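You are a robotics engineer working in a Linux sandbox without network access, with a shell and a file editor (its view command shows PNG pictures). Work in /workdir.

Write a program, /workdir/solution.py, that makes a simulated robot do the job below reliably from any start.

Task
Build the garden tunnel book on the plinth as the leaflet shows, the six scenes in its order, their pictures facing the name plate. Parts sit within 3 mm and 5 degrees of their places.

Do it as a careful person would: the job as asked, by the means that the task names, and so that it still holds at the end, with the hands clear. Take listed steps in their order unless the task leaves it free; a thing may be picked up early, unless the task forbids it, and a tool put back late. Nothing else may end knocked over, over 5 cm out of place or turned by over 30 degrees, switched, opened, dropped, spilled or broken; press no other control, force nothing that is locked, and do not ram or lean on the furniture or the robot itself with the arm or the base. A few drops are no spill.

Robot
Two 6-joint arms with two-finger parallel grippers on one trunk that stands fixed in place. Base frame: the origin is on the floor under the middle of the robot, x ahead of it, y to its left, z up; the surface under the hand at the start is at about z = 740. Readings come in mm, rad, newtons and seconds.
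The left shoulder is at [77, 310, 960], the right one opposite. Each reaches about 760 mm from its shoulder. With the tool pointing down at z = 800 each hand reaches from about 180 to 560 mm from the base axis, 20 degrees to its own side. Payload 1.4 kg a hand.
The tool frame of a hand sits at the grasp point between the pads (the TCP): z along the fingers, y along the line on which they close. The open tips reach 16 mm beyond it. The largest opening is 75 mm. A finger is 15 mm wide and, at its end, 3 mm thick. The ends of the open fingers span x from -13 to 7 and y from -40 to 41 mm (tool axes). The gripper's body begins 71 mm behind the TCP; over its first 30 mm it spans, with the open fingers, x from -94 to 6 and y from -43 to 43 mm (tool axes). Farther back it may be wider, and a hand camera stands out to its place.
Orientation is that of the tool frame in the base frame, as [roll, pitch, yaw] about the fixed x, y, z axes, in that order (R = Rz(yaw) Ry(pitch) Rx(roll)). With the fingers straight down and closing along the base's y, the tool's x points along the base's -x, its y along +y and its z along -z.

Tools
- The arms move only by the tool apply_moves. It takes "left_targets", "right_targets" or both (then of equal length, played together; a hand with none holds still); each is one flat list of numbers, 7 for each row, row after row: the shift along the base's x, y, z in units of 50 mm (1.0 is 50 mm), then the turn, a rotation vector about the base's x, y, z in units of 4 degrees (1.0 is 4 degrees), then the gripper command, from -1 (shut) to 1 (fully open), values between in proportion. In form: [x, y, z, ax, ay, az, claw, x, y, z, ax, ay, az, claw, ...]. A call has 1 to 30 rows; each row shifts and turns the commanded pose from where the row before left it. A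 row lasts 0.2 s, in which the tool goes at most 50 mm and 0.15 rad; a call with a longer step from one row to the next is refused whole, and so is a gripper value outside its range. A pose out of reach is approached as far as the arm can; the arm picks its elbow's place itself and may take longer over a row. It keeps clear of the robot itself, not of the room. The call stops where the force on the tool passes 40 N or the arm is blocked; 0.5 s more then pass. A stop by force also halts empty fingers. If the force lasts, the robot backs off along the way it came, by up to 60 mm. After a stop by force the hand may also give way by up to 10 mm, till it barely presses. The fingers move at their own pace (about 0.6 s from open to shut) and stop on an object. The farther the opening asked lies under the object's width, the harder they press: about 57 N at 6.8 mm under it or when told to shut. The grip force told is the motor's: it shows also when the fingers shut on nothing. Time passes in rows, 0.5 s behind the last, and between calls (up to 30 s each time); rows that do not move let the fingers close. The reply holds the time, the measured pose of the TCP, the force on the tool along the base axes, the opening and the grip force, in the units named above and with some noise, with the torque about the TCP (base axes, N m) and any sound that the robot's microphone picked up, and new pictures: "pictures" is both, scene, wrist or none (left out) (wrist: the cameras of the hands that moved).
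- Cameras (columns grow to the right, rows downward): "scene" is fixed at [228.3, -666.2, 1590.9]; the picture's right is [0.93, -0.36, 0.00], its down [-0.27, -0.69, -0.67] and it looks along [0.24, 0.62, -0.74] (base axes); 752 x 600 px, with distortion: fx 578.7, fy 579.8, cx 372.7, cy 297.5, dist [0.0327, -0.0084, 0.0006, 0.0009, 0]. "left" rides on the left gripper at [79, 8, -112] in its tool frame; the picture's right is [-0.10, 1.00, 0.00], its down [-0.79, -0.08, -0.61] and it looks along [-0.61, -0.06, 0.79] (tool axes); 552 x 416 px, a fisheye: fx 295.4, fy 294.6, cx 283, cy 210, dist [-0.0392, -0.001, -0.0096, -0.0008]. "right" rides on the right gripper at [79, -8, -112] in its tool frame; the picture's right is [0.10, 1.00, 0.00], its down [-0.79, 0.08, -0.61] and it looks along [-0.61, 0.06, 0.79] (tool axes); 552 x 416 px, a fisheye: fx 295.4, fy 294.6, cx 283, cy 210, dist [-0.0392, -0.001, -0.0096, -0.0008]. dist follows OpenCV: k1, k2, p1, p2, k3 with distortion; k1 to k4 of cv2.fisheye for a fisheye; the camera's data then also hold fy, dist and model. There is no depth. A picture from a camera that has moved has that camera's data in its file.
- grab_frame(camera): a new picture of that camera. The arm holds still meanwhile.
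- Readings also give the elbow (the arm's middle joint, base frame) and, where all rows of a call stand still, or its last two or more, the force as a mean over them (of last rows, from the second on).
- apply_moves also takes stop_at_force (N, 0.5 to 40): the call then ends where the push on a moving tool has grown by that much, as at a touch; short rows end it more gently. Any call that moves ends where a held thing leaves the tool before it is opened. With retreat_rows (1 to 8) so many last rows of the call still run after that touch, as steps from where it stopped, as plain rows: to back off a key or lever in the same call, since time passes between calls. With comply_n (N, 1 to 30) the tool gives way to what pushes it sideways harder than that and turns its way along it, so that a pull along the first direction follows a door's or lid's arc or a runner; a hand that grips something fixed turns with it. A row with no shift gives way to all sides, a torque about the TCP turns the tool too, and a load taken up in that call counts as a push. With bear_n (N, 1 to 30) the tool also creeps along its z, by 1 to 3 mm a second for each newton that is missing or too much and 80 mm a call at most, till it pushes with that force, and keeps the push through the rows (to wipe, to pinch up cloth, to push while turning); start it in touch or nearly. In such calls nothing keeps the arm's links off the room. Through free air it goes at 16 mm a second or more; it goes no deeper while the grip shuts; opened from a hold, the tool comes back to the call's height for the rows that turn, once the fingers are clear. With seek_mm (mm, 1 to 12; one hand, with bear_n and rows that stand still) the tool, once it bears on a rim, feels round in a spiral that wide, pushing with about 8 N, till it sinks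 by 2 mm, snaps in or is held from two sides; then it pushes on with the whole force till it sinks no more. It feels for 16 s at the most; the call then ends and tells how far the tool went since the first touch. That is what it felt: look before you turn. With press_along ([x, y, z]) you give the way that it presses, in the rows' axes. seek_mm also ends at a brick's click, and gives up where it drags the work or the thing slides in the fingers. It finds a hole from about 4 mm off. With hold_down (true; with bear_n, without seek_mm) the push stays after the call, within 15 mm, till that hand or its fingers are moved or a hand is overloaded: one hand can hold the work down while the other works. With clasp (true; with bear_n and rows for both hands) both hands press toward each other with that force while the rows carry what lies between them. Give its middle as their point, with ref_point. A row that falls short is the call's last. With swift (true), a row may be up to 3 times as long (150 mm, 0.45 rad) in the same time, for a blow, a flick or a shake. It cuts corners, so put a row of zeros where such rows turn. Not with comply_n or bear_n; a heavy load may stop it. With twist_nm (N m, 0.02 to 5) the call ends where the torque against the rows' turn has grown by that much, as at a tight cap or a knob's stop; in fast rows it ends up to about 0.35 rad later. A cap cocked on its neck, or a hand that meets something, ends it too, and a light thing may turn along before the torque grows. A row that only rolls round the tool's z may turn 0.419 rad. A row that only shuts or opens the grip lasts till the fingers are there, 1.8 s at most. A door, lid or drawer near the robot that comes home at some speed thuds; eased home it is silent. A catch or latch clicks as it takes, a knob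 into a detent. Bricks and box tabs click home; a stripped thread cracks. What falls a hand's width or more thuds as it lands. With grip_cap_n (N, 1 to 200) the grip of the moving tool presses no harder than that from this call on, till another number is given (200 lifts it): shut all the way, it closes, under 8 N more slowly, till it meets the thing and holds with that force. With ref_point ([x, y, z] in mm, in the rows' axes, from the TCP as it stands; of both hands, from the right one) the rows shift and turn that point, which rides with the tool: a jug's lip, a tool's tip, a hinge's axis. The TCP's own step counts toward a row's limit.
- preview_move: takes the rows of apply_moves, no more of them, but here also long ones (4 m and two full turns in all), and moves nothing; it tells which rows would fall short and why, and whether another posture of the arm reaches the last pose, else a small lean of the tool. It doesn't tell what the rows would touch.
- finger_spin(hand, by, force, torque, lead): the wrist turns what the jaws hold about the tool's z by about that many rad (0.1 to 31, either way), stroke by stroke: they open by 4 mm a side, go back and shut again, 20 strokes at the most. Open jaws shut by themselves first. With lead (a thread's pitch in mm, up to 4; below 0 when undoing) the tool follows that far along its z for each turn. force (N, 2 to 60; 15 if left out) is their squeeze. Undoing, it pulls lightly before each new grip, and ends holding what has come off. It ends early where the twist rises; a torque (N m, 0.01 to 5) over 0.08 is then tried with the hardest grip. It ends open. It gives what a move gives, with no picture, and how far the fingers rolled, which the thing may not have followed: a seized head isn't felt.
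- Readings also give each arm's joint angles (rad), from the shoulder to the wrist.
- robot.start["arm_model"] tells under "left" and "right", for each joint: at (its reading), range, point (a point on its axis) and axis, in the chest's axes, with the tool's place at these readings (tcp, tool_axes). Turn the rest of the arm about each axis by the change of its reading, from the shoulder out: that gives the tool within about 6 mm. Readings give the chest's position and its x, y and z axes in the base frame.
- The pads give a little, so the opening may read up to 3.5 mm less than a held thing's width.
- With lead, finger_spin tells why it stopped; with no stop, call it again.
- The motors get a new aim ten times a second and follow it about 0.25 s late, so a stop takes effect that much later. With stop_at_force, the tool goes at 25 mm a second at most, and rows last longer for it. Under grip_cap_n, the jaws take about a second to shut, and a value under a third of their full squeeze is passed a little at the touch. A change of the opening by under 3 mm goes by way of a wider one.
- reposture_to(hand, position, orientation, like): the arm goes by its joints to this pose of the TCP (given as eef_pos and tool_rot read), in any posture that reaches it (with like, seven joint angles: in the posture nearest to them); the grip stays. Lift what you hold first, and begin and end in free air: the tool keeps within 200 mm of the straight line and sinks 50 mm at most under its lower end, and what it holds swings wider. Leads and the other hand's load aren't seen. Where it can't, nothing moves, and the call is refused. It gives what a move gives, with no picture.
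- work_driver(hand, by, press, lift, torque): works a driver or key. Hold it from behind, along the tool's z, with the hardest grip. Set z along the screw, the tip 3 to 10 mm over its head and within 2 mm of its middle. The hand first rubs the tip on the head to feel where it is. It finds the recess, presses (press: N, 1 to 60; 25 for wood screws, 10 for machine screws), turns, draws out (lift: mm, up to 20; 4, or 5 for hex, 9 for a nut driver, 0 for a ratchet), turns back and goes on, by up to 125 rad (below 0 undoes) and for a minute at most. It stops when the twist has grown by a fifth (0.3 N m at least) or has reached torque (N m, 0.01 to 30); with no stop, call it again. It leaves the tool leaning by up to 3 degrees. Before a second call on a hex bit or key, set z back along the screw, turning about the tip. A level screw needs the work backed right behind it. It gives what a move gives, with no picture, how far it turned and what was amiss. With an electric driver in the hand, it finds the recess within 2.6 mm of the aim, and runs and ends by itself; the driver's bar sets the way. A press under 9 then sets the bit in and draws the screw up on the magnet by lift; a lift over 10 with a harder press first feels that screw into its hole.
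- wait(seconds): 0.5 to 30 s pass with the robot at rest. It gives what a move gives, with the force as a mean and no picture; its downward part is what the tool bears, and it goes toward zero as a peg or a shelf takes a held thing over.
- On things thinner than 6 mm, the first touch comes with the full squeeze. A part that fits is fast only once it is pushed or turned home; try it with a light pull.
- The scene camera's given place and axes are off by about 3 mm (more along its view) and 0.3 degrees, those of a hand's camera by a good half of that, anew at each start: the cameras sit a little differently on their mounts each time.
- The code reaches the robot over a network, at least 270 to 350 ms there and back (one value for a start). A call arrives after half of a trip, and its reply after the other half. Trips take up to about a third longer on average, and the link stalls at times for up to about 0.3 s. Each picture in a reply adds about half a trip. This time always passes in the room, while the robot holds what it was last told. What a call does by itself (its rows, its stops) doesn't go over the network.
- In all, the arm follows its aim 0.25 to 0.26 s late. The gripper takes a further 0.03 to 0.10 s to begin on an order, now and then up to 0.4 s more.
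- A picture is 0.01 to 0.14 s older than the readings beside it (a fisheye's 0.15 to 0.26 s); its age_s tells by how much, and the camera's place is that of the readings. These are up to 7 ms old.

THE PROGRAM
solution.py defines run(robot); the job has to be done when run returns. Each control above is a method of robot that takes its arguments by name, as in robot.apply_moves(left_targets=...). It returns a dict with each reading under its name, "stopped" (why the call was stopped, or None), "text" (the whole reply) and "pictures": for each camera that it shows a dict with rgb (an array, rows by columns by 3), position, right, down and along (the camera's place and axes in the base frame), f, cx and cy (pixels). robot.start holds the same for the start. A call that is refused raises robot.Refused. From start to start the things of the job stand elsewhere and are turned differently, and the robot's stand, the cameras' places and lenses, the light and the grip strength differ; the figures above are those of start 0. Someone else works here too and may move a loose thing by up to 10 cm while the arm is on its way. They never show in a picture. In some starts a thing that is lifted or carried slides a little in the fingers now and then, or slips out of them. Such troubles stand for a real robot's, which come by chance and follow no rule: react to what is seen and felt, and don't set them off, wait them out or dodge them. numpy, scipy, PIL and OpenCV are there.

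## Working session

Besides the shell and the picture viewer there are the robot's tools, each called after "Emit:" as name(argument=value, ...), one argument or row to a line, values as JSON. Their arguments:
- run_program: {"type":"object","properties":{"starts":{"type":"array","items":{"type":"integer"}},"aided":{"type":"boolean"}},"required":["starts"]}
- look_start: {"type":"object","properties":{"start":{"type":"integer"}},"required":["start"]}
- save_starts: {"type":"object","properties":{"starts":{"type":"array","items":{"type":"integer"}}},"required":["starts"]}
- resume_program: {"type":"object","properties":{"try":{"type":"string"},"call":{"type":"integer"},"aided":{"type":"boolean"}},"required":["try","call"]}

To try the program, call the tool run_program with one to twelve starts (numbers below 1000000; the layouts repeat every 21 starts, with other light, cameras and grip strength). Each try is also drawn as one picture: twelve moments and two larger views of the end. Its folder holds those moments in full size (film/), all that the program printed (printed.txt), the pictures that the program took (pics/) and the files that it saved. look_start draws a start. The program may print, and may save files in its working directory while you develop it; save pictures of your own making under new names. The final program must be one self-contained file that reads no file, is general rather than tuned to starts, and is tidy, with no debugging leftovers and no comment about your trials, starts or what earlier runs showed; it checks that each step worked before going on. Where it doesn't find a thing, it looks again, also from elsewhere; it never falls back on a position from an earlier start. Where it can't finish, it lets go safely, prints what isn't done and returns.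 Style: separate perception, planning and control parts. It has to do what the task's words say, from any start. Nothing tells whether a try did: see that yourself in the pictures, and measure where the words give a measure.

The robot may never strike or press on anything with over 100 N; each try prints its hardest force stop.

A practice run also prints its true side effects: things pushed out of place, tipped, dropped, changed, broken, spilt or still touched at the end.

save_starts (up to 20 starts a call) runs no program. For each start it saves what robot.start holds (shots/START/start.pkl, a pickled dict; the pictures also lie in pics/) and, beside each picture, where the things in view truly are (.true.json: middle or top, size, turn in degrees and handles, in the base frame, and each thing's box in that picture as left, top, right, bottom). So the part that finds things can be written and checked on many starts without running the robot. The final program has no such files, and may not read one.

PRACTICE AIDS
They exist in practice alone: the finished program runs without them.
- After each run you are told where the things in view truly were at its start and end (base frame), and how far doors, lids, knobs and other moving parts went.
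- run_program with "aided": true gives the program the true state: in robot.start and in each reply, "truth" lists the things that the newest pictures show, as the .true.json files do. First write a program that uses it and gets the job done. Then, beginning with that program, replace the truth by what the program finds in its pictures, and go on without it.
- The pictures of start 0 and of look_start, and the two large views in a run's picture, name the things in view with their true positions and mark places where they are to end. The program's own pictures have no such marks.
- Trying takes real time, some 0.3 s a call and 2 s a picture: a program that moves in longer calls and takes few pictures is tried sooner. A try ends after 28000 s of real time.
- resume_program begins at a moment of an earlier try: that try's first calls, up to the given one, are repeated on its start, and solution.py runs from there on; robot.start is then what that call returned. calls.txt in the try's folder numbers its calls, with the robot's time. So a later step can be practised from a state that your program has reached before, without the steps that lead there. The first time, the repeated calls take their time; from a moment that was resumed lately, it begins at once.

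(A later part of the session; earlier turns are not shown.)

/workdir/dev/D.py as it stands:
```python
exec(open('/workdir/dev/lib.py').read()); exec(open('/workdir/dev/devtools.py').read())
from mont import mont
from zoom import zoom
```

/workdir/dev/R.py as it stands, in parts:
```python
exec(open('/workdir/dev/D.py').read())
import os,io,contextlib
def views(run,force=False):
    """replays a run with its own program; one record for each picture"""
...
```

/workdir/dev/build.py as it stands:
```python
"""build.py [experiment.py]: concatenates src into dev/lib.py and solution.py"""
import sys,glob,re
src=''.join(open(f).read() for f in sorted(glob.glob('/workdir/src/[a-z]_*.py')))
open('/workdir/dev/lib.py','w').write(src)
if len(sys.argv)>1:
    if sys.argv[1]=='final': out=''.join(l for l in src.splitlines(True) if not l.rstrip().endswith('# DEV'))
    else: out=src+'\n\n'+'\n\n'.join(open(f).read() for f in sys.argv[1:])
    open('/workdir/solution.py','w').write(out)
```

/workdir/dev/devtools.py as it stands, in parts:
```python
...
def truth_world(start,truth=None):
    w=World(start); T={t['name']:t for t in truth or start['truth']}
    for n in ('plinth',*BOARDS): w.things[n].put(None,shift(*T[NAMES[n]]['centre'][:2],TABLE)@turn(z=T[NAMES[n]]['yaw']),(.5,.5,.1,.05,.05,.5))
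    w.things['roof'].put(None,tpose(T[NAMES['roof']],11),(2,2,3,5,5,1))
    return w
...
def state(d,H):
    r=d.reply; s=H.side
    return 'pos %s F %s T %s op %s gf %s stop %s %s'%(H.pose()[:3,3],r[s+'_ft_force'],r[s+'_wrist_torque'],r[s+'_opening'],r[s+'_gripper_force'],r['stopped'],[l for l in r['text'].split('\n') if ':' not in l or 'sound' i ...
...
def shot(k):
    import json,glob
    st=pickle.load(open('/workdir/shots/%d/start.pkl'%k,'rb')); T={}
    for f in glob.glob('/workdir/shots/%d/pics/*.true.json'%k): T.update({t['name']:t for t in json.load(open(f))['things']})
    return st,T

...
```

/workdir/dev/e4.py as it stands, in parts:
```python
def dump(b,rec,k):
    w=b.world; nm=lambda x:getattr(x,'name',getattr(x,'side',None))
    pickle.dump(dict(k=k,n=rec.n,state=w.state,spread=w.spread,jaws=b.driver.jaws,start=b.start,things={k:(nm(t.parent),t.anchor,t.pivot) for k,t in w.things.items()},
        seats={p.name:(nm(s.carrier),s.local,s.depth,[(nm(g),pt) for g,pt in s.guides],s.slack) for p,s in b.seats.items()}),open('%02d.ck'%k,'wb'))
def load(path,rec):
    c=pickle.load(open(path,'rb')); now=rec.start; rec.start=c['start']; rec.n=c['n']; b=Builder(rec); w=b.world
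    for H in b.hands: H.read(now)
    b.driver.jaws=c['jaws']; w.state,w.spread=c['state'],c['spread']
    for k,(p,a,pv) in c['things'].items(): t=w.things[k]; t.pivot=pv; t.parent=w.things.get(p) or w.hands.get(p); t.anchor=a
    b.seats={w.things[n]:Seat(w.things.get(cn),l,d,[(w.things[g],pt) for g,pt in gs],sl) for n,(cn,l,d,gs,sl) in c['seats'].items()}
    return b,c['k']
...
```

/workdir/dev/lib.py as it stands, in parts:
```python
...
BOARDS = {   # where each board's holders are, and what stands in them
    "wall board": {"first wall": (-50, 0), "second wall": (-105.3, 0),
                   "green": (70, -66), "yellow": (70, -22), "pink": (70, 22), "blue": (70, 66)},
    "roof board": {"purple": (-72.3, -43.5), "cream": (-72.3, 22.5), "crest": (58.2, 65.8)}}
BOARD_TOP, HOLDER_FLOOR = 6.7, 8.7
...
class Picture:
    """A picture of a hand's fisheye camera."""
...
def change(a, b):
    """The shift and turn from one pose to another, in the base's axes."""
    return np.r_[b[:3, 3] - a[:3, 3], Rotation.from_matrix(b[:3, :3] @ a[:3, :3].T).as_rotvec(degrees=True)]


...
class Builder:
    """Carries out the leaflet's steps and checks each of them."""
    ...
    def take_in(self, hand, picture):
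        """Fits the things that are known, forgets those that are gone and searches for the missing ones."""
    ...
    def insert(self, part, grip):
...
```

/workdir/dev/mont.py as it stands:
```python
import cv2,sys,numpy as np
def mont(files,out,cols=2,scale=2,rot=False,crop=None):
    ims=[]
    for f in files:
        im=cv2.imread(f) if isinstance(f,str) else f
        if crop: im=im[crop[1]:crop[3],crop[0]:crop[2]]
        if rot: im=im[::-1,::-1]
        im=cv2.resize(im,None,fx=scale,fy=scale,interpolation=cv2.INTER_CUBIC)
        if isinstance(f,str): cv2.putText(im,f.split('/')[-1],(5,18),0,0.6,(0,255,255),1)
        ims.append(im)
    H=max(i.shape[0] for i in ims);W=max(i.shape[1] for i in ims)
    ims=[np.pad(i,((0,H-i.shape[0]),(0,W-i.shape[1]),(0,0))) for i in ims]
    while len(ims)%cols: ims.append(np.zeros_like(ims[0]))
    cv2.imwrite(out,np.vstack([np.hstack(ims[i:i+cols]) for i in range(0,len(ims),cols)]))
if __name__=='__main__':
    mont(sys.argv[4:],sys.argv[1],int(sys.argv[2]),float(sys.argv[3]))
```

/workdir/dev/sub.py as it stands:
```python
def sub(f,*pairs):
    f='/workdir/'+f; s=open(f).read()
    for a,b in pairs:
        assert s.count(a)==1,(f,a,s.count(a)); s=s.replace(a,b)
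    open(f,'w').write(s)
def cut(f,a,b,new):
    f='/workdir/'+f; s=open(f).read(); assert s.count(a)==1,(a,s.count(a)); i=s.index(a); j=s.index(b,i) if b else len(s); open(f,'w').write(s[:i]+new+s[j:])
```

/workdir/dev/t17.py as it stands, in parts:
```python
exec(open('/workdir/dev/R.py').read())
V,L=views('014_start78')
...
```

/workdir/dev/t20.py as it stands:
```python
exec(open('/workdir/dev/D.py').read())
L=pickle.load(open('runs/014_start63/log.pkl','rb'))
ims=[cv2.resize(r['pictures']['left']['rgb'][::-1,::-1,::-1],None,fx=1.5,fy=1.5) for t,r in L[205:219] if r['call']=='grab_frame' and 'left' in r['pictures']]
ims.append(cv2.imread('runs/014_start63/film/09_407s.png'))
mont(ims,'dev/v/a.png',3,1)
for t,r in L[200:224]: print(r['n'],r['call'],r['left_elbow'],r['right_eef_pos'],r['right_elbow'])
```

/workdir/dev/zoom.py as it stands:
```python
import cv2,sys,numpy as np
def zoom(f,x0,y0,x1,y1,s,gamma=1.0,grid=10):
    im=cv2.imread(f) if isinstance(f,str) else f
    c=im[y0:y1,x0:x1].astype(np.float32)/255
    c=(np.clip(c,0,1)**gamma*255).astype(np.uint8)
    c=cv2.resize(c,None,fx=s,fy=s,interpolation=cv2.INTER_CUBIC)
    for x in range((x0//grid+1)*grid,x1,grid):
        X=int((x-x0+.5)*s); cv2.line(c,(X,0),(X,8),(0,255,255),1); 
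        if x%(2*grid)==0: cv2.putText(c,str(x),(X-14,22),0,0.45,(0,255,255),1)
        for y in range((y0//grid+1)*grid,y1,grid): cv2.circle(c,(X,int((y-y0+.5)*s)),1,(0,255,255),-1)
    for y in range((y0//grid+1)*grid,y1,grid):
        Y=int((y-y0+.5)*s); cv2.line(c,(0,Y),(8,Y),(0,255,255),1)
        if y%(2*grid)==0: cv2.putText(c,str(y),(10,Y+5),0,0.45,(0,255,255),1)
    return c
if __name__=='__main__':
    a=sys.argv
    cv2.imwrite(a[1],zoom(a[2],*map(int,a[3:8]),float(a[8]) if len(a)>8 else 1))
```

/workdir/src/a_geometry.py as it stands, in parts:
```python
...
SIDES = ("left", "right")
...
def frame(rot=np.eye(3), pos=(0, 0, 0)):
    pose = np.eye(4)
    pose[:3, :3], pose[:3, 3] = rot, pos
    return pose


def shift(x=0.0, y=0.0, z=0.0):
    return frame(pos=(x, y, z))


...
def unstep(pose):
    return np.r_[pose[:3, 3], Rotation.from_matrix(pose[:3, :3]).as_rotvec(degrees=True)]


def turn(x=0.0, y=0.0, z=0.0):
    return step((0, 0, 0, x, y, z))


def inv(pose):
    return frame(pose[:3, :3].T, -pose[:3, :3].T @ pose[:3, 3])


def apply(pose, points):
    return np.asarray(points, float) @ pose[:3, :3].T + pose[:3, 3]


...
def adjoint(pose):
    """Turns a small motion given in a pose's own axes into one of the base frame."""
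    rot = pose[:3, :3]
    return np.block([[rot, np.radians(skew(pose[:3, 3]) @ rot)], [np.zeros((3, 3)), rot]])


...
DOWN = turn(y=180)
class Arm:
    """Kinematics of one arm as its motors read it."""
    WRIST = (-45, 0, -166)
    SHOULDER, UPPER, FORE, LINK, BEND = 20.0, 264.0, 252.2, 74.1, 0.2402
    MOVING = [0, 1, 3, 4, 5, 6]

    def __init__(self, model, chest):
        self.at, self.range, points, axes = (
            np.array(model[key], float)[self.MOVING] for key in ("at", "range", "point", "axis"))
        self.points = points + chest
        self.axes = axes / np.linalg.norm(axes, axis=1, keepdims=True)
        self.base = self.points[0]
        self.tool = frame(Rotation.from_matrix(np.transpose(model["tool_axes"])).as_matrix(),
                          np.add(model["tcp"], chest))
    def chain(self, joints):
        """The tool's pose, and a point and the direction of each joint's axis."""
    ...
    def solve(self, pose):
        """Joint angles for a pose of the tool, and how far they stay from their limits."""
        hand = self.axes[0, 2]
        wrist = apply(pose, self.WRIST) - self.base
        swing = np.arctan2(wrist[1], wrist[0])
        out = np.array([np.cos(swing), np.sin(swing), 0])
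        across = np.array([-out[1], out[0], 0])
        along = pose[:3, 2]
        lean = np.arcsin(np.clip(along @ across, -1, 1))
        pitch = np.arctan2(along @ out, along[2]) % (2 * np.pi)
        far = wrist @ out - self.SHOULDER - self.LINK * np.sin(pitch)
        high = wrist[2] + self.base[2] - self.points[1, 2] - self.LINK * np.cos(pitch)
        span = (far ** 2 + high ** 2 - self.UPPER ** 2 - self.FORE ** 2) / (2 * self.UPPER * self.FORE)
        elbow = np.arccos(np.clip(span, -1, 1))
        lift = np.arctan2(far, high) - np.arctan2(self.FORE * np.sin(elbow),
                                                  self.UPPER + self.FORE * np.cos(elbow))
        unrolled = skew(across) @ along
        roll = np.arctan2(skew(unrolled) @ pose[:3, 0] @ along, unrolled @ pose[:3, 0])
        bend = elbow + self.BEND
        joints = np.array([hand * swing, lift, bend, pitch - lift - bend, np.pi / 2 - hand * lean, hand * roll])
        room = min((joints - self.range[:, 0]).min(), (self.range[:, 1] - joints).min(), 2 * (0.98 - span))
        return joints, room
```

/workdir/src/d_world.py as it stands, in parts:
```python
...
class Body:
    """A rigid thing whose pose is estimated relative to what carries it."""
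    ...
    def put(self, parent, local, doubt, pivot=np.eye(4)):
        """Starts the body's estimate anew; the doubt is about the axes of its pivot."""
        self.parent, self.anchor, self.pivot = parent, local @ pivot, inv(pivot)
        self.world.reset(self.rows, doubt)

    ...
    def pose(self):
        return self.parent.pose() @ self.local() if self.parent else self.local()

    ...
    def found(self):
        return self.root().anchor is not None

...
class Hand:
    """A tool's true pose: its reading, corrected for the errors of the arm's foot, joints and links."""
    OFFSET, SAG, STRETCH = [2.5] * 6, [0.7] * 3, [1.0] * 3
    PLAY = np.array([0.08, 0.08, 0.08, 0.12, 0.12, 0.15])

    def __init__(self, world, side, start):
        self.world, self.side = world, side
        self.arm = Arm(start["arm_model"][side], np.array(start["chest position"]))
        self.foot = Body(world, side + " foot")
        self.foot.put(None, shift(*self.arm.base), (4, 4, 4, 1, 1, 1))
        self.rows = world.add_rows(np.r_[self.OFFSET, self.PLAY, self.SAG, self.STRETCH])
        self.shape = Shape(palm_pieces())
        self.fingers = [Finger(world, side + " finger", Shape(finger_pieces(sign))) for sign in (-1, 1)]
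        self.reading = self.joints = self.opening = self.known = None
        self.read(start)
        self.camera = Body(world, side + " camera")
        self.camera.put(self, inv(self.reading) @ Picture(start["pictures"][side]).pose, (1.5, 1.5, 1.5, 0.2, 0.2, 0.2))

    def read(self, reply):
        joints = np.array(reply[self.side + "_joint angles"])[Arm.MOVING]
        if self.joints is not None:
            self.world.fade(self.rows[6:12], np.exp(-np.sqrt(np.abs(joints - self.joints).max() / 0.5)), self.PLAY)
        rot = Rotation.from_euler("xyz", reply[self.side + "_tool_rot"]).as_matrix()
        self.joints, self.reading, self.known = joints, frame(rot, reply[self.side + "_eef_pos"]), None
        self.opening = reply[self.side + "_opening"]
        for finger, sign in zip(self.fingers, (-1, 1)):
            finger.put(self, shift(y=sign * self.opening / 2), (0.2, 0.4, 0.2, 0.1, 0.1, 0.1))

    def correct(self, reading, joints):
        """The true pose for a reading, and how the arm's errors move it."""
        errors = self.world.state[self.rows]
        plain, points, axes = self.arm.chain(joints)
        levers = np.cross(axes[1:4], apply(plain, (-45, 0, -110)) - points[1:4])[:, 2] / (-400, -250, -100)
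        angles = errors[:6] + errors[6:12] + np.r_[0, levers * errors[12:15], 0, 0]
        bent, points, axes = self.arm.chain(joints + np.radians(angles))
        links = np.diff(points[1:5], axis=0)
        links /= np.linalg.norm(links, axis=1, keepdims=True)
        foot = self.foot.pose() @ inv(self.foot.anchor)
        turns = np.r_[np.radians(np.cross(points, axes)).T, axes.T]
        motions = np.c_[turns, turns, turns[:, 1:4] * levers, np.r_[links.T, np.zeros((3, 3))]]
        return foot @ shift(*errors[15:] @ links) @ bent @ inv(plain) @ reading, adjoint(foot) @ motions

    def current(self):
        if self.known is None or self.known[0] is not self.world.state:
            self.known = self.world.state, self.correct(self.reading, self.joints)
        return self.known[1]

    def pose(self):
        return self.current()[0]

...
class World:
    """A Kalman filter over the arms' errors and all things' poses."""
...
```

View /workdir/dev/v/a.png

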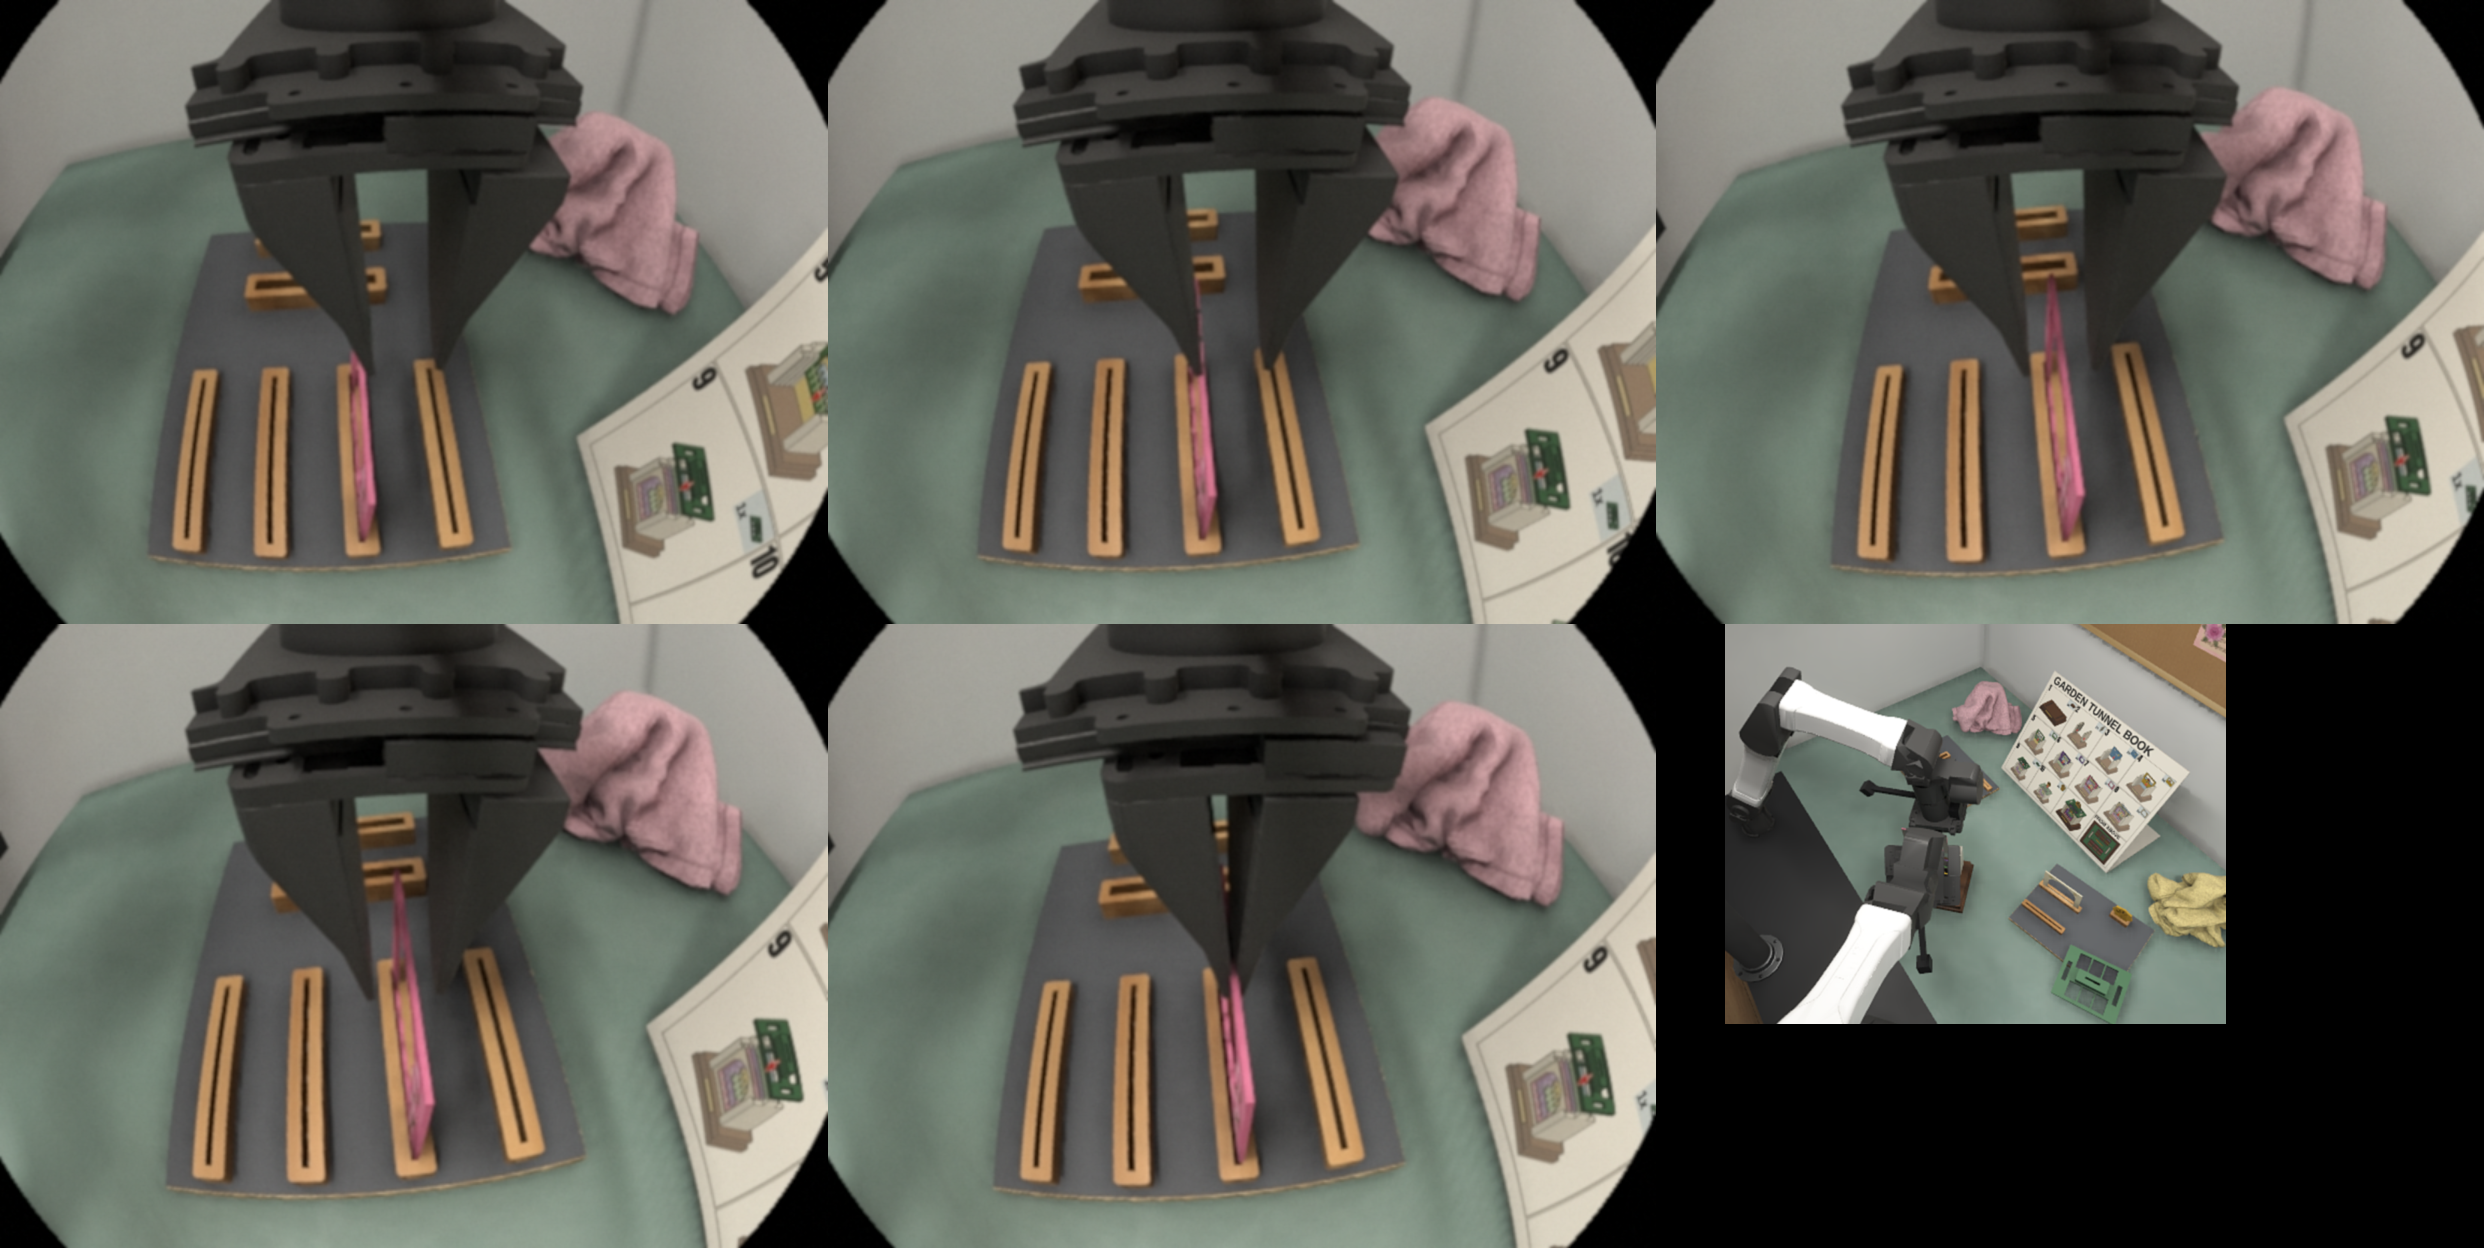

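```bash
cd /workdir; cat > dev/t21.py <<'E'
exec(open('/workdir/dev/R.py').read())
for run in sys.argv[1:]:
    V,L=views('014_start'+run); st,T=shot(int(run)%21); tw=truth_world(st,list(T.values())); w=World(L[0][1])
    # gauge from both boards at the end of the survey
    v0=[v for v in V if v['tag']==3][0]
    A=np.array([v0['poses'][n][:3,3] for n in BOARDS]); B=np.array([tw.things[n].pose()[:3,3] for n in BOARDS])
    a=np.degrees(np.arctan2(*(B[0]-B[1])[[1,0]])-np.arctan2(*(A[0]-A[1])[[1,0]])); G=shift(*B.mean(0))@turn(z=a)@shift(*-A.mean(0))
    print(run,'gauge',unstep(G),'resid',(apply(G,A)-B).round(1).tolist(), 'chest',L[0][1]['chest position'])
    for s in SIDES:
        H=w.hands[s]; R=[]
        for v in V:
            if v['side']!=s or v['tag']<3: continue
            Gv=G@v0['poses']['roof board']@inv(v['poses']['roof board'])
            r=L[v['i']][1]; rd=frame(Rotation.from_euler('xyz',r[s+'_tool_rot']).as_matrix(),r[s+'_eef_pos'])
            q=H.arm.solve(Gv@v['tool'])[0]; R.append((v['joints'][2],v['n'],v['joints'],q-v['joints'],change(rd,Gv@v['tool']),H.arm.solve(rd)[0]-v['joints']))
        R.sort(key=lambda x:x[0])
        for r in R[:12:2]+R[12::14]: print('  ',s[0],r[1],r[2],'true-read',r[3],r[4],'ik-read',r[5][1:4])
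E
python dev/t21.py 63 78 | cut -c1-220
```

```text
63 gauge [ 6.11 -1.35 -0.03  0.    0.   -0.34] resid [[-0.0, 0.6, -0.0], [0.0, -0.6, 0.0]] chest [0.1, 0.2, 960.0]
   l 97 [0.12 1.21 0.52 1.26 1.64 1.69] true-read [ 0.    0.15 -0.28  0.2   0.02 -0.01] [-3.55  2.63 -8.14  1.64  3.85 -0.27] ik-read [-0.  0. -0.]
   l 207 [0.12 1.11 0.57 1.36 1.62 1.7 ] true-read [ 0.    0.18 -0.33  0.22  0.02 -0.01] [-2.99  2.13 -8.29  1.71  3.8  -0.31] ik-read [-0.    0.01 -0.01]
   l 93 [0.11 1.11 0.58 1.28 1.65 1.68] true-read [ 0.    0.19 -0.34  0.23  0.02 -0.01] [ -3.24   2.64 -10.23   1.63   4.12  -0.25] ik-read [-0.  0. -0.]
   l 213 [0.12 1.16 0.61 1.38 1.63 1.7 ] true-read [ 0.    0.2  -0.37  0.24  0.02 -0.  ] [-2.32  0.32 -6.3   1.6   3.4  -0.63] ik-read [-0.  0. -0.]
   l 122 [0.17 0.9  0.99 1.29 1.71 1.75] true-read [-0.    0.08 -0.13  0.11  0.02 -0.01] [-1.49  3.09 -4.4   1.85  3.32 -0.63] ik-read [-0.  0. -0.]
   l 130 [0.16 0.92 1.02 1.26 1.71 1.75] true-read [ 0.    0.08 -0.13  0.11  0.02 -0.01] [-1.23  1.73 -4.53  1.76  3.27 -0.81] ik-read [-0. -0.  0.]
   l 125 [0.17 0.92 1.07 1.19 1.7  1.75] true-read [ 0.    0.07 -0.12  0.1   0.02 -0.01] [-1.18  1.78 -3.72  1.76  3.17 -0.81] ik-read [-0.  0. -0.]
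   l 114 [0.94 0.62 1.27 1.1  1.55 0.12] true-read [-0.02  0.05 -0.05  0.08  0.03 -0.03] [ 5.42 15.17 -3.73  4.28  1.1  -0.29] ik-read [ 0.01 -0.01  0.  ]
   l 316 [ 0.23  0.45  1.42  1.42  0.78 -1.87] true-read [ 0.    0.06 -0.08  0.08  0.02 -0.01] [ 0.35  3.91 -4.11  2.1   3.17 -0.65] ik-read [-0. -0. -0.]
   l 171 [0.87 0.49 1.48 0.91 1.55 0.04] true-read [-0.02  0.05 -0.05  0.08  0.02 -0.03] [ 4.75 15.47 -5.21  4.15  1.53 -0.03] ik-read [ 0.01 -0.01  0.  ]
   l 197 [ 0.09  0.19  1.74  1.23  0.77 -1.68] true-read [ 0.    0.06 -0.06  0.08  0.02 -0.01] [ 0.42  3.63 -4.35  1.7   3.65 -0.39] ik-read [-0.  0. -0.]
   r 331 [ 0.06  1.26  0.56  1.21  1.59 -1.77] true-read [-0.02 -0.01  0.02 -0.01 -0.04  0.01] [-1.6  -4.58 -3.33  2.26  0.27 -1.41] ik-read [-0.    0.01 -0.  ]
   r 328 [ 0.06  1.19  0.57  1.25  1.59 -1.77] true-read [-0.02 -0.01  0.02 -0.01 -0.04  0.01] [-1.63 -4.18 -3.37  2.3   0.3  -1.38] ik-read [-0.01  0.01 -0.01]
   r 264 [ 0.85  0.74  0.97  1.41  1.42 -1.49] true-read [-0.01 -0.01  0.04 -0.02 -0.03  0.02] [-3.56 -4.25 -5.88  0.3   1.79 -1.59] ik-read [-0.  0. -0.]
   r 273 [ 0.85  0.75  0.99  1.37  1.4  -1.49] true-read [-0.01 -0.01  0.04 -0.02 -0.03  0.02] [-3.83 -3.91 -5.52  0.38  1.78 -1.49] ik-read [-0.  0. -0.]
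   r 276 [ 0.85  0.75  1.    1.37  1.41 -1.49] true-read [-0.01 -0.01  0.04 -0.02 -0.03  0.02] [-4.01 -3.73 -5.7   0.4   1.81 -1.47] ik-read [-0.  0. -0.]
   r 279 [ 0.85  0.75  1.05  1.32  1.41 -1.49] true-read [-0.01 -0.01  0.04 -0.01 -0.03  0.02] [-4.39 -3.7  -6.04  0.39  1.88 -1.4 ] ik-read [-0.  0. -0.]
   r 192 [ 0.86  0.61  1.19  1.33  1.44 -1.48] true-read [-0.01 -0.01  0.03 -0.01 -0.02  0.02] [-3.22 -4.05 -4.69  0.43  1.67 -1.91] ik-read [-0.  0. -0.]
   r 323 [0.82 0.58 1.49 1.06 1.78 1.61] true-read [-0.02 -0.    0.02 -0.01 -0.03  0.01] [-1.72 -2.79 -3.75  0.89  1.38 -1.72] ik-read [-0.  0. -0.]
   r 292 [-0.23  0.67  1.8   0.45  1.7   0.86] true-read [-0.02  0.01 -0.01  0.   -0.05  0.  ] [ 1.77 -0.19  0.83  2.6  -0.74 -0.92] ik-read [ 0. -0.  0.]
   r 243 [ 0.7  -0.46  2.45  0.38  1.43 -0.2 ] true-read [-0.02 -0.01  0.    0.02 -0.04  0.01] [-4.59 -2.13 -1.63  0.96  1.61  0.28] ik-read [ 0. -0.  0.]
   r 161 [ 0.99 -0.47  2.48  0.36  1.8   0.18] true-read [-0.01 -0.01  0.01  0.01 -0.03  0.01] [-5.64 -2.   -3.49  0.74  1.66  0.43] ik-read [ 0. -0. -0.]
78 gauge [-9.37  0.2  -0.03  0.    0.   -2.46] resid [[-0.0, 0.5, -0.0], [0.0, -0.5, 0.0]] chest [-0.1, 0.2, 959.9]
   l 63 [-0.37  1.09  0.53  1.28  1.41 -0.61] true-read [ 0.01  0.04 -0.07  0.05  0.01  0.01] [-1.33 -1.67 -3.36  0.22  1.27  0.33] ik-read [ 0.01 -0.02  0.01]
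   l 70 [-0.38  1.09  0.62  1.19  1.4  -0.61] true-read [ 0.01  0.04 -0.06  0.04  0.01  0.01] [-0.55 -2.95 -3.09  0.16  1.18  0.22] ik-read [ 0.01 -0.02  0.01]
   l 94 [0.09 1.15 0.67 1.28 2.08 1.39] true-read [ 0.    0.03 -0.05  0.04  0.02  0.01] [ 0.15 -0.22 -1.95  1.    0.48  0.22] ik-read [ 0. -0.  0.]
   l 66 [-0.38  1.09  0.73  1.1   1.4  -0.61] true-read [ 0.01  0.03 -0.05  0.03  0.01  0.01] [-0.9  -2.74 -3.72  0.2   1.24  0.25] ik-read [ 0.01 -0.02  0.01]
   l 36 [-0.27  0.99  0.9   1.07  1.47 -0.52] true-read [ 0.01  0.02 -0.04  0.03  0.01  0.01] [-0.66 -2.15 -1.88  0.46  1.06  0.26] ik-read [ 0.01 -0.01  0.  ]
   l 213 [-0.05  0.96  0.93  1.25  1.74  1.26] true-read [ 0.    0.03 -0.03  0.02  0.01  0.01] [ 0.25 -0.6  -3.81  0.83  0.81  0.11] ik-read [ 0. -0.  0.]
   l 49 [ 0.91  0.76  1.23  1.14  1.36 -1.53] true-read [ 0.01  0.02 -0.03  0.02  0.03  0.01] [ 1.75  3.13 -3.37  2.01 -0.47  0.01] ik-read [ 0. -0.  0.]
   l 221 [ 0.83  0.5   1.4   1.04  1.54 -0.05] true-read [ 0.    0.02 -0.02  0.02  0.03  0.  ] [ 2.86  2.94 -3.63  1.79 -0.38  0.45] ik-read [ 0.01 -0.01  0.  ]
   l 195 [ 0.14  0.19  1.76  1.25  0.78 -1.68] true-read [ 0.01  0.01 -0.02  0.01  0.02  0.02] [ 1.09  1.8  -2.52  1.34  0.69  0.11] ik-read [-0. -0. -0.]
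   r 244 [0.34 1.35 0.31 1.51 1.7  1.79] true-read [ 0.01 -0.29  0.56 -0.36 -0.    0.03] [-2.39  4.24  6.4   2.12 -5.45 -1.21] ik-read [-0.01  0.01 -0.  ]
   r 241 [0.35 1.18 0.48 1.41 1.7  1.8 ] true-read [ 0.01 -0.23  0.41 -0.28 -0.    0.03] [-3.24  4.84 10.    2.4  -5.33 -1.18] ik-read [-0.  0. -0.]
   r 246 [0.35 1.15 0.55 1.31 1.7  1.79] true-read [ 0.01 -0.21  0.38 -0.27  0.    0.03] [-2.72  3.57  9.65  2.26 -5.35 -1.24] ik-read [-0.    0.01 -0.01]
   r 250 [0.34 1.13 0.63 1.26 1.71 1.79] true-read [ 0.01 -0.19  0.34 -0.25 -0.    0.03] [-4.34  4.14  9.77  2.31 -5.14 -1.17] ik-read [ 0.  0. -0.]
   r 182 [0.4  0.98 0.93 1.33 1.76 1.85] true-read [ 0.01 -0.13  0.22 -0.19 -0.    0.03] [-2.14  6.59  4.6   2.28 -5.42 -1.1 ] ik-read [ 0. -0.  0.]
   r 187 [ 0.83  0.57  1.29  1.37  1.38 -1.46] true-read [ 0.04 -0.08  0.11 -0.14  0.01  0.06] [-6.53 13.67  3.    4.02 -4.11 -1.31] ik-read [ 0. -0. -0.]
   r 193 [ 0.84  0.56  1.35  1.32  1.4  -1.46] true-read [ 0.04 -0.08  0.1  -0.13  0.01  0.06] [-6.47 13.83  2.91  4.05 -3.97 -1.32] ik-read [-0.  0. -0.]
   r 61 [ 0.04  0.39  1.88  1.06  0.8  -1.71] true-read [-0.01 -0.08  0.1  -0.11 -0.    0.01] [-0.53 -3.56  1.15  0.18 -4.98 -0.9 ] ik-read [-0. -0. -0.]
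   r 133 [ 0.33 -0.5   2.45  0.72  1.   -0.72] true-read [ 0.02 -0.12  0.03 -0.04  0.01  0.05] [-3.34  2.79 13.03  2.33 -4.74 -1.11] ik-read [ 0. -0. -0.]
```

```bash
cd /workdir; cat > dev/t22.py <<'E'
exec(open('/workdir/dev/R.py').read())
OUT={}
for run in sys.argv[1:]:
    V,L=views('014_start'+run); st,T=shot(int(run)%21); tw=truth_world(st,list(T.values())); w=World(L[0][1])
    v0=[v for v in V if v['tag']==3][0]
    A=np.array([v0['poses'][n][:3,3] for n in BOARDS]); B=np.array([tw.things[n].pose()[:3,3] for n in BOARDS])
    a=np.degrees(np.arctan2(*(B[0]-B[1])[[1,0]])-np.arctan2(*(A[0]-A[1])[[1,0]])); G=shift(*B.mean(0))@turn(z=a)@shift(*-A.mean(0))
    for s in SIDES:
        H=w.hands[s]; R=[]
        for v in V:
            if v['side']!=s or v['tag']<3 or v['joints'][2]<0.65: continue
            Gv=G@v0['poses']['roof board']@inv(v['poses']['roof board'])
            r=L[v['i']][1]; rd=frame(Rotation.from_euler('xyz',r[s+'_tool_rot']).as_matrix(),r[s+'_eef_pos'])
            R.append((v['joints'],rd,Gv@v['tool'],v['n']))
        OUT[run,s]=(H.arm,R)
    del V,L
pickle.dump({k:(v[0].__dict__,v[1]) for k,v in OUT.items()},open('dev/err14.pkl','wb'))
E
time python dev/t22.py 63 64 66 68 71 78 | cut -c1-220
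cat > dev/t23.py <<'E'
exec(open('/workdir/dev/D.py').read())
D=pickle.load(open('dev/err14.pkl','rb'))
for k,(a,R) in D.items():
    arm=Arm.__new__(Arm); arm.__dict__=a; AX=[];LV=[];E=[]
    for q,rd,T,n in R:
        p,pts,ax=arm.chain(q); AX.append(ax.T); LV.append(np.radians(np.cross(ax,p[:3,3]-pts)).T); E.append(change(rd,T))
    AX,LV,E=map(np.array,(AX,LV,E))
    def fit(A,b,lam=1e-2):
        A=A.reshape(-1,A.shape[-1]); b=b.ravel(); x=np.linalg.solve(A.T@A+lam*np.eye(A.shape[1]),A.T@b); return x,np.sqrt(np.mean((A@x-b)**2))
    x,r=fit(AX[:,:,[0,3,4,5]],E[:,3:]); y,r2=fit(LV,E[:,:3],1)
    print(k,len(R),'rot',x,'res %.2f'%r,' pos',y,'sum',y[1:4].sum().round(2),'res %.2f'%r2,'rms',np.sqrt((E**2).mean(0)))
E
python dev/t23.py
```

```text
('63', 'left') 68 rot [ 0.08  3.98  1.36 -0.42] res 0.16  pos [-0.69  0.21  0.56  0.65  0.55 -3.14] sum 1.42 res 3.23 rms [ 2.88 10.17  4.22  3.05  2.77  0.43]
('63', 'right') 71 rot [-0.82  0.35 -1.94  0.76] res 0.26  pos [-1.08  0.61 -0.57  1.28 -2.03  1.92] sum 1.31 res 1.86 rms [3.28 2.78 2.97 1.5  1.34 1.29]
('64', 'left') 54 rot [-0.57 -3.11 -0.78 -1.58] res 0.13  pos [-1.25 -0.68  1.24 -1.92 -4.25  2.55] sum -1.37 res 3.07 rms [3.51 7.16 1.28 2.21 2.73 0.93]
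('64', 'right') 54 rot [ 0.07 -3.09  1.57 -2.07] res 0.13  pos [ 1.51  1.2  -2.27  1.07  1.2   2.45] sum -0.01 res 2.68 rms [2.65 8.34 5.99 0.94 4.01 1.48]
('66', 'left') 32 rot [-0.03 -2.94 -0.42 -2.44] res 0.24  pos [-2.45  1.94 -3.15  2.63 -8.23 -5.63] sum 1.42 res 2.75 rms [5.12 7.12 1.71 1.77 2.29 2.36]
('66', 'right') 18 rot [-0.62 -1.67 -0.69 -1.88] res 0.05  pos [-0.14  1.13 -1.13  0.54 -1.39  1.63] sum 0.54 res 0.65 rms [2.13 3.76 1.08 1.3  2.31 0.88]
('68', 'left') 35 rot [ 0.39 -2.52  0.67  3.82] res 0.23  pos [-2.07  1.03 -1.82  1.68 -5.77  1.79] sum 0.88 res 2.52 rms [3.74 4.61 1.02 1.11 2.7  3.38]
('68', 'right') 20 rot [ 0.76  1.24  2.5  -1.41] res 0.10  pos [-0.15  0.36  0.21  0.27  1.1  -4.72] sum 0.84 res 0.26 rms [3.24 4.8  4.15 2.54 1.04 1.5 ]
('71', 'left') 78 rot [-0.85 -1.99 -1.69  1.29] res 0.12  pos [-1.39 -0.73  1.08 -1.17 -3.43  3.68] sum -0.82 res 1.75 rms [2.81 3.08 2.49 2.21 0.97 1.98]
('71', 'right') 72 rot [-0.51  2.01 -0.75  1.79] res 0.18  pos [-1.55 -0.94  2.15 -1.39 -1.63 -0.89] sum -0.17 res 1.30 rms [1.73 6.86 4.31 0.71 2.49 1.89]
('78', 'left') 49 rot [-0.18  1.    1.28 -0.08] res 0.22  pos [ 0.21  0.59 -0.26  0.22  1.22 -0.33] sum 0.55 res 1.55 rms [2.31 2.52 3.26 1.51 0.68 0.32]
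('78', 'right') 43 rot [-0.11 -5.86 -0.06  1.21] res 0.12  pos [ 2.12  2.7  -5.26  4.68  2.84  6.28] sum 2.12 res 3.25 rms [3.35 5.84 9.15 2.28 4.77 1.05]
real	3m9.425s
user	5m6.984s
sys	0m2.417s
```

```bash
cd /workdir; cat > dev/t23.py <<'E'
exec(open('/workdir/dev/D.py').read())
D=pickle.load(open('dev/err14.pkl','rb')); X=[]
for k,(a,R) in D.items():
    arm=Arm.__new__(Arm); arm.__dict__=a; A=[];E=[]
    def basis(q):
        p,pts,ax=arm.chain(q); return np.r_[np.c_[np.radians(np.cross(ax,p[:3,3]-pts)).T,np.eye(3)],np.c_[ax.T,np.zeros((3,3))]]
    Wt=np.array([1,1,1,5,5,5])
    for q,rd,T,n in R: A.append(basis(q)*Wt[:,None]); E.append(change(rd,T)*Wt)
    A=np.concatenate(A); b=np.concatenate(E); x=np.linalg.solve(A.T@A+np.diag([1]*6+[.01]*3),A.T@b); r=(A@x-b).reshape(-1,6)/Wt
    sg=np.sign(arm.base[1]); refs=[shift(500,sg*y,800)@DOWN for y in (300,150)]
    print(k,len(R),'d',x[:6],'t',x[6:],'res',np.sqrt((r**2).mean(0)),'at refs',*[(basis(arm.solve(T)[0])@x)[:3].round(1) for T in refs])
E
python dev/t23.py; grep -n -i "truly\|true" runs/014_start63/printed.txt | head -3
```

```text
('63', 'left') 68 d [ 0.39  0.27  0.89  2.76  1.34 -0.15] t [14.41  0.51  2.36] res [0.88 0.99 0.76 0.22 0.18 0.14] at refs [-2.7  1.5 -0.6] [-1.3  6.3 -1.3]
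('63', 'right') 71 d [-0.55  0.28 -0.53  0.56 -1.94  1.01] t [-1.3  -4.5  -2.38] res [1.02 0.85 1.87 0.34 0.22 0.23] at refs [-1.6 -2.3 -2.2] [-2.1 -2.7 -1.8]
('64', 'left') 54 d [-0.35  0.25 -0.72 -2.65 -0.8  -1.36] t [-14.61   1.01  -0.68] res [0.72 0.79 0.59 0.18 0.13 0.12] at refs [-0.4  2.4 -2. ] [-1.1 -1.6 -1.8]
('64', 'right') 54 d [ 0.17  0.16 -0.48 -2.78  1.57 -1.98] t [-14.24   3.58   0.96] res [0.74 0.53 0.57 0.1  0.16 0.12] at refs [-0.5 -1.2 -0.7] [-0.4  3.  -0.9]
('66', 'left') 32 d [-0.69 -0.58 -0.24 -2.14 -0.39 -3.11] t [-15.14  -4.27  -4.16] res [1.34 0.85 1.3  0.34 0.22 0.12] at refs [-3.3  2.3 -0.7] [-2.4 -1.1 -0.2]
('66', 'right') 18 d [-0.58 -0.41 -0.24 -1.02 -0.68 -1.85] t [-7.05  2.34 -3.45] res [0.21 0.47 0.31 0.02 0.06 0.07] at refs [-0.4 -1.6 -0.4] [0.2 0.3 0. ]
('68', 'left') 35 d [-0.03 -0.43  0.37 -2.47  0.67  3.41] t [-11.46   0.15  -0.28] res [0.56 0.86 0.65 0.32 0.22 0.11] at refs [-1.9 -0.3 -0.3] [-1.5 -3.3 -0.3]
('68', 'right') 20 d [ 0.76 -0.13 -1.82  3.17  2.47 -1.41] t [ 3.34 -0.79 -9.11] res [0.55 0.31 0.37 0.1  0.11 0.09] at refs [ 0.1 -3.2  0.7] [-0.5 -4.1  0.3]
('71', 'left') 78 d [-0.75  0.16  0.01 -2.18 -1.7   1.39] t [-9.41  2.95  1.96] res [0.62 0.69 0.74 0.16 0.11 0.09] at refs [-0.7  2.7 -0.9] [-0.6  0.4 -0.5]
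('71', 'right') 72 d [-0.35  0.25 -0.15  1.87 -0.74  1.94] t [ 5.85 -3.32 -1.4 ] res [0.95 1.1  1.04 0.17 0.16 0.23] at refs [-1.9 -2.4 -1.2] [-1.4 -4.8 -1.2]
('78', 'left') 49 d [0.2  0.12 0.41 0.48 1.29 0.28] t [ 4.05 -2.05 -0.23] res [0.63 0.8  0.95 0.32 0.21 0.11] at refs [-0.5 -0.1 -2.2] [ 0.5  1.  -2.6]
('78', 'right') 43 d [-0.12 -0.12 -1.52 -4.19 -0.05  1.18] t [-24.58  -4.17  -1.91] res [0.85 0.55 0.19 0.1  0.14 0.12] at refs [ 1.5 -4.   1.1] [-0.2  3.4  1.5]
```

```bash
cd /workdir; cp -r src dev/src_v2; cat > /tmp/p.py <<'E'
import sys; sys.path.insert(0,'/workdir/dev')
from sub import *
sub('src/a_geometry.py',
('''    SHOULDER, UPPER, FORE, LINK, BEND = 20.0, 264.0, 252.2, 74.1, 0.2402
''','''    SHOULDER, UPPER, FORE, LINK, BEND = 20.0, 264.0, 252.2, 74.1, 0.2402
    STRAIGHT = 0.91   # cosine of the elbow's angle; an arm that is straighter does not come to rest
'''),
('''        room = min((joints - self.range[:, 0]).min(), (self.range[:, 1] - joints).min(), 2 * (0.98 - span))
        return joints, room
''','''        room = min((joints - self.range[:, 0]).min(), (self.range[:, 1] - joints).min(), 2 * (self.STRAIGHT - span))
        return joints, room

    def room(self, *poses):
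        return min(self.solve(pose)[1] for pose in poses)

    def loads(self, joints):
        """How hard the hand's weight bears on the shoulder, the elbow and the wrist, in shares."""
        tool, points, axes = self.chain(joints)
        return np.cross(axes[1:4], apply(tool, (-45, 0, -110)) - points[1:4])[:, 2] / (-400, -250, -100)
'''))
sub('src/d_world.py',
('''    """A tool's true pose: its reading, corrected for the errors of the arm's foot, joints and links."""
    OFFSET, SAG, STRETCH = [2.5] * 6, [0.7] * 3, [1.0] * 3
''','''    """A tool's true pose: its reading, corrected for the errors of the arm's foot, joints and links.
    The joints' errors turn the tool everywhere, but hardly shift it in the middle of its work."""
    OFFSET, SAG, STRETCH = [1, 1, 1.3, 3, 2.5, 2.5], [0.7] * 3, [1.0] * 3
'''),
('''        self.foot = Body(world, side + " foot")
        self.foot.put(None, shift(*self.arm.base), (4, 4, 4, 1, 1, 1))
''','''        middle = shift(500, 0.75 * self.arm.base[1], 800)
        joints = self.arm.solve(middle @ DOWN)[0]
        _, points, axes = self.arm.chain(joints)
        self.usual_loads = self.arm.loads(joints)
        self.usual_shifts = np.radians(np.cross(axes, middle[:3, 3] - points)).T
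        self.foot = Body(world, side + " foot")
        self.foot.put(None, middle, (3, 3, 3, 0.6, 0.6, 0.6))
'''))
cut('src/d_world.py','''        plain, points, axes = self.arm.chain(joints)
        levers''','''    def current(self)''','''        loads = self.arm.loads(joints) - self.usual_loads
        angles = errors[:6] + errors[6:12] + np.r_[0, loads * errors[12:15], 0, 0]
        bent, points, axes = self.arm.chain(joints + np.radians(angles))
        links = np.diff(points[1:5], axis=0)
        links /= np.linalg.norm(links, axis=1, keepdims=True)
        moved = errors[15:] @ links - self.usual_shifts @ errors[:6]
        turns = np.r_[np.radians(np.cross(points + moved, axes)).T, axes.T]
        motions = np.c_[turns, turns, turns[:, 1:4] * loads, np.r_[links.T, np.zeros((3, 3))]]
        motions[:3, :6] -= self.usual_shifts
        foot = self.foot.pose() @ inv(self.foot.anchor)
        return foot @ shift(*moved) @ bent @ inv(self.arm.chain(joints)[0]) @ reading, adjoint(foot) @ motions

''')
E
python /tmp/p.py; python dev/build.py; cat > dev/t24.py <<'E'
exec(open('/workdir/dev/D.py').read())
VERBOSE=False
for run in sys.argv[1:]:
    L=pickle.load(open('runs/014_start%s/log.pkl'%run,'rb')); st,T=shot(int(run)%21); tw=truth_world(st,list(T.values()))
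    class F: start=L[0][1]
    b=Builder(F); w=b.world; sc=[]
    for tag,r in L[1:]:
        if tag!=0: break
        for H in b.hands: H.read(r)
        if r['call']=='grab_frame':
            s=r['kw']['camera']; b.take_in(w.hands[s],Picture(r['pictures'][s])); last=w.hands[s],Picture(r['pictures'][s])
    print(run,*['%s %s'%(n[:6],change(tw.things[n].pose(),w.things[n].pose())[[0,1,5]].round(1)) if w.things[n].found() else n+' MISSING' for n in ('plinth',*BOARDS,'roof')])
    for H in b.hands: print('    ',w.state[H.rows][[0,1,2,3,4,5,12,13,14,15,16,17]],w.state[H.foot.rows])
E
time python dev/t24.py 63 64 66 68 71 78
```

```text
63 plinth [   1.7   -1.1 -179.8] wall b [ 1.6 -0.9  0.2] roof b [ 2.3 -1.8  0.5] roof [ 3.5 -0.7  0.4]
     [ 0.06  0.71 -0.08  3.49  0.6  -0.11  0.3   0.2   0.13 -0.42 -0.3  -0.31] [-0.27  3.7  -0.32  0.46 -0.27  0.01]
     [-0.43  1.16 -0.17 -0.16 -2.68  1.2   0.07  0.02 -0.18  0.17  0.25  0.17] [ 0.29 -3.7   0.03 -0.37 -0.79 -0.19]
64 plinth [-0.7 -1.4 -0.3] wall b [-0.2 -0.7 -0.1] roof b [-0.9 -0.8  0.2] roof [  -1.3   -1.4 -179.9]
     [-0.33 -0.43  0.11 -2.78 -1.25 -1.31 -0.07  0.06 -0.05  0.02  0.16  0.02] [ 0.06 -0.83 -0.21  0.37 -0.17  0.12]
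     [ 0.04  0.19 -0.59 -2.71  1.14 -2.01  0.02 -0.06 -0.06 -0.01  0.03  0.19] [-0.05  0.82 -1.17 -0.22 -0.17  0.01]
66 plinth [ -0.1  -2.3 179.1] wall b [ 3.1 -1.4 -0.1] roof b [-1.4 -1.9 -0.3] roof [-2.5 -2.1 -0.1]
     [-0.36  0.42 -0.04 -3.23 -1.21 -3.04 -0.08  0.03 -0.12  0.17  0.45  0.06] [ 0.85  1.56  0.93  0.29 -0.59  0.05]
     [-0.44  0.72 -0.12 -1.66 -0.74 -1.32 -0.07  0.16 -0.17  0.01  0.27  0.26] [-0.87 -1.54 -1.63 -0.05 -0.32 -0.16]
68 plinth [-0.3  0.7  0.1] wall b [0.3 1.8 0.4] roof b [1.  1.5 0.5] roof [3.1 0.8 0.4]
     [-0.23 -0.06  0.04 -2.14  0.36  3.34  0.05  0.06  0.04  0.15  0.11 -0.14] [ 0.15  0.76  1.19  0.13 -0.45  0.08]
     [ 0.58  0.44  0.25  0.9   2.1  -1.38 -0.11  0.01  0.13  0.09  0.12  0.01] [-0.16 -0.77  0.59 -0.08 -0.4   0.19]
71 plinth [0.2 0.8 0.5] wall b [0.2 1.  0.4] roof b [1.6 1.1 0.3] roof [   2.     1.  -179.7]
     [-0.87 -0.16  0.48 -2.28 -2.08  1.34 -0.1   0.17 -0.02  0.15  0.39 -0.16] [ 0.06  2.68  1.65  0.21 -0.19  0.28]
     [-0.42  0.6   0.19  1.51 -1.36  1.95  0.06  0.08  0.14  0.13  0.07 -0.09] [-0.07 -2.69  1.06 -0.35 -0.55 -0.19]
78 plinth [  -1.5   -3.4 -179.2] wall b [-3.5 -1.2 -0.1] roof b [-0.2 -2.5  0.2] roof [   0.4   -2.6 -179.8]
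     [-0.35  0.41 -0.45  1.78  0.88  0.3  -0.02  0.04 -0.04 -0.24 -0.17 -0.1 ] [ 0.19  0.35 -0.28  0.19 -0.8   0.18]
     [-0.14  0.29 -1.4  -4.05  0.05  0.7   0.15 -0.09 -0.1  -0.01  0.06  0.16] [-0.16 -0.37 -0.82  0.4  -0.27 -0.05]
real	1m0.663s
user	1m17.748s
sys	0m0.476s
```

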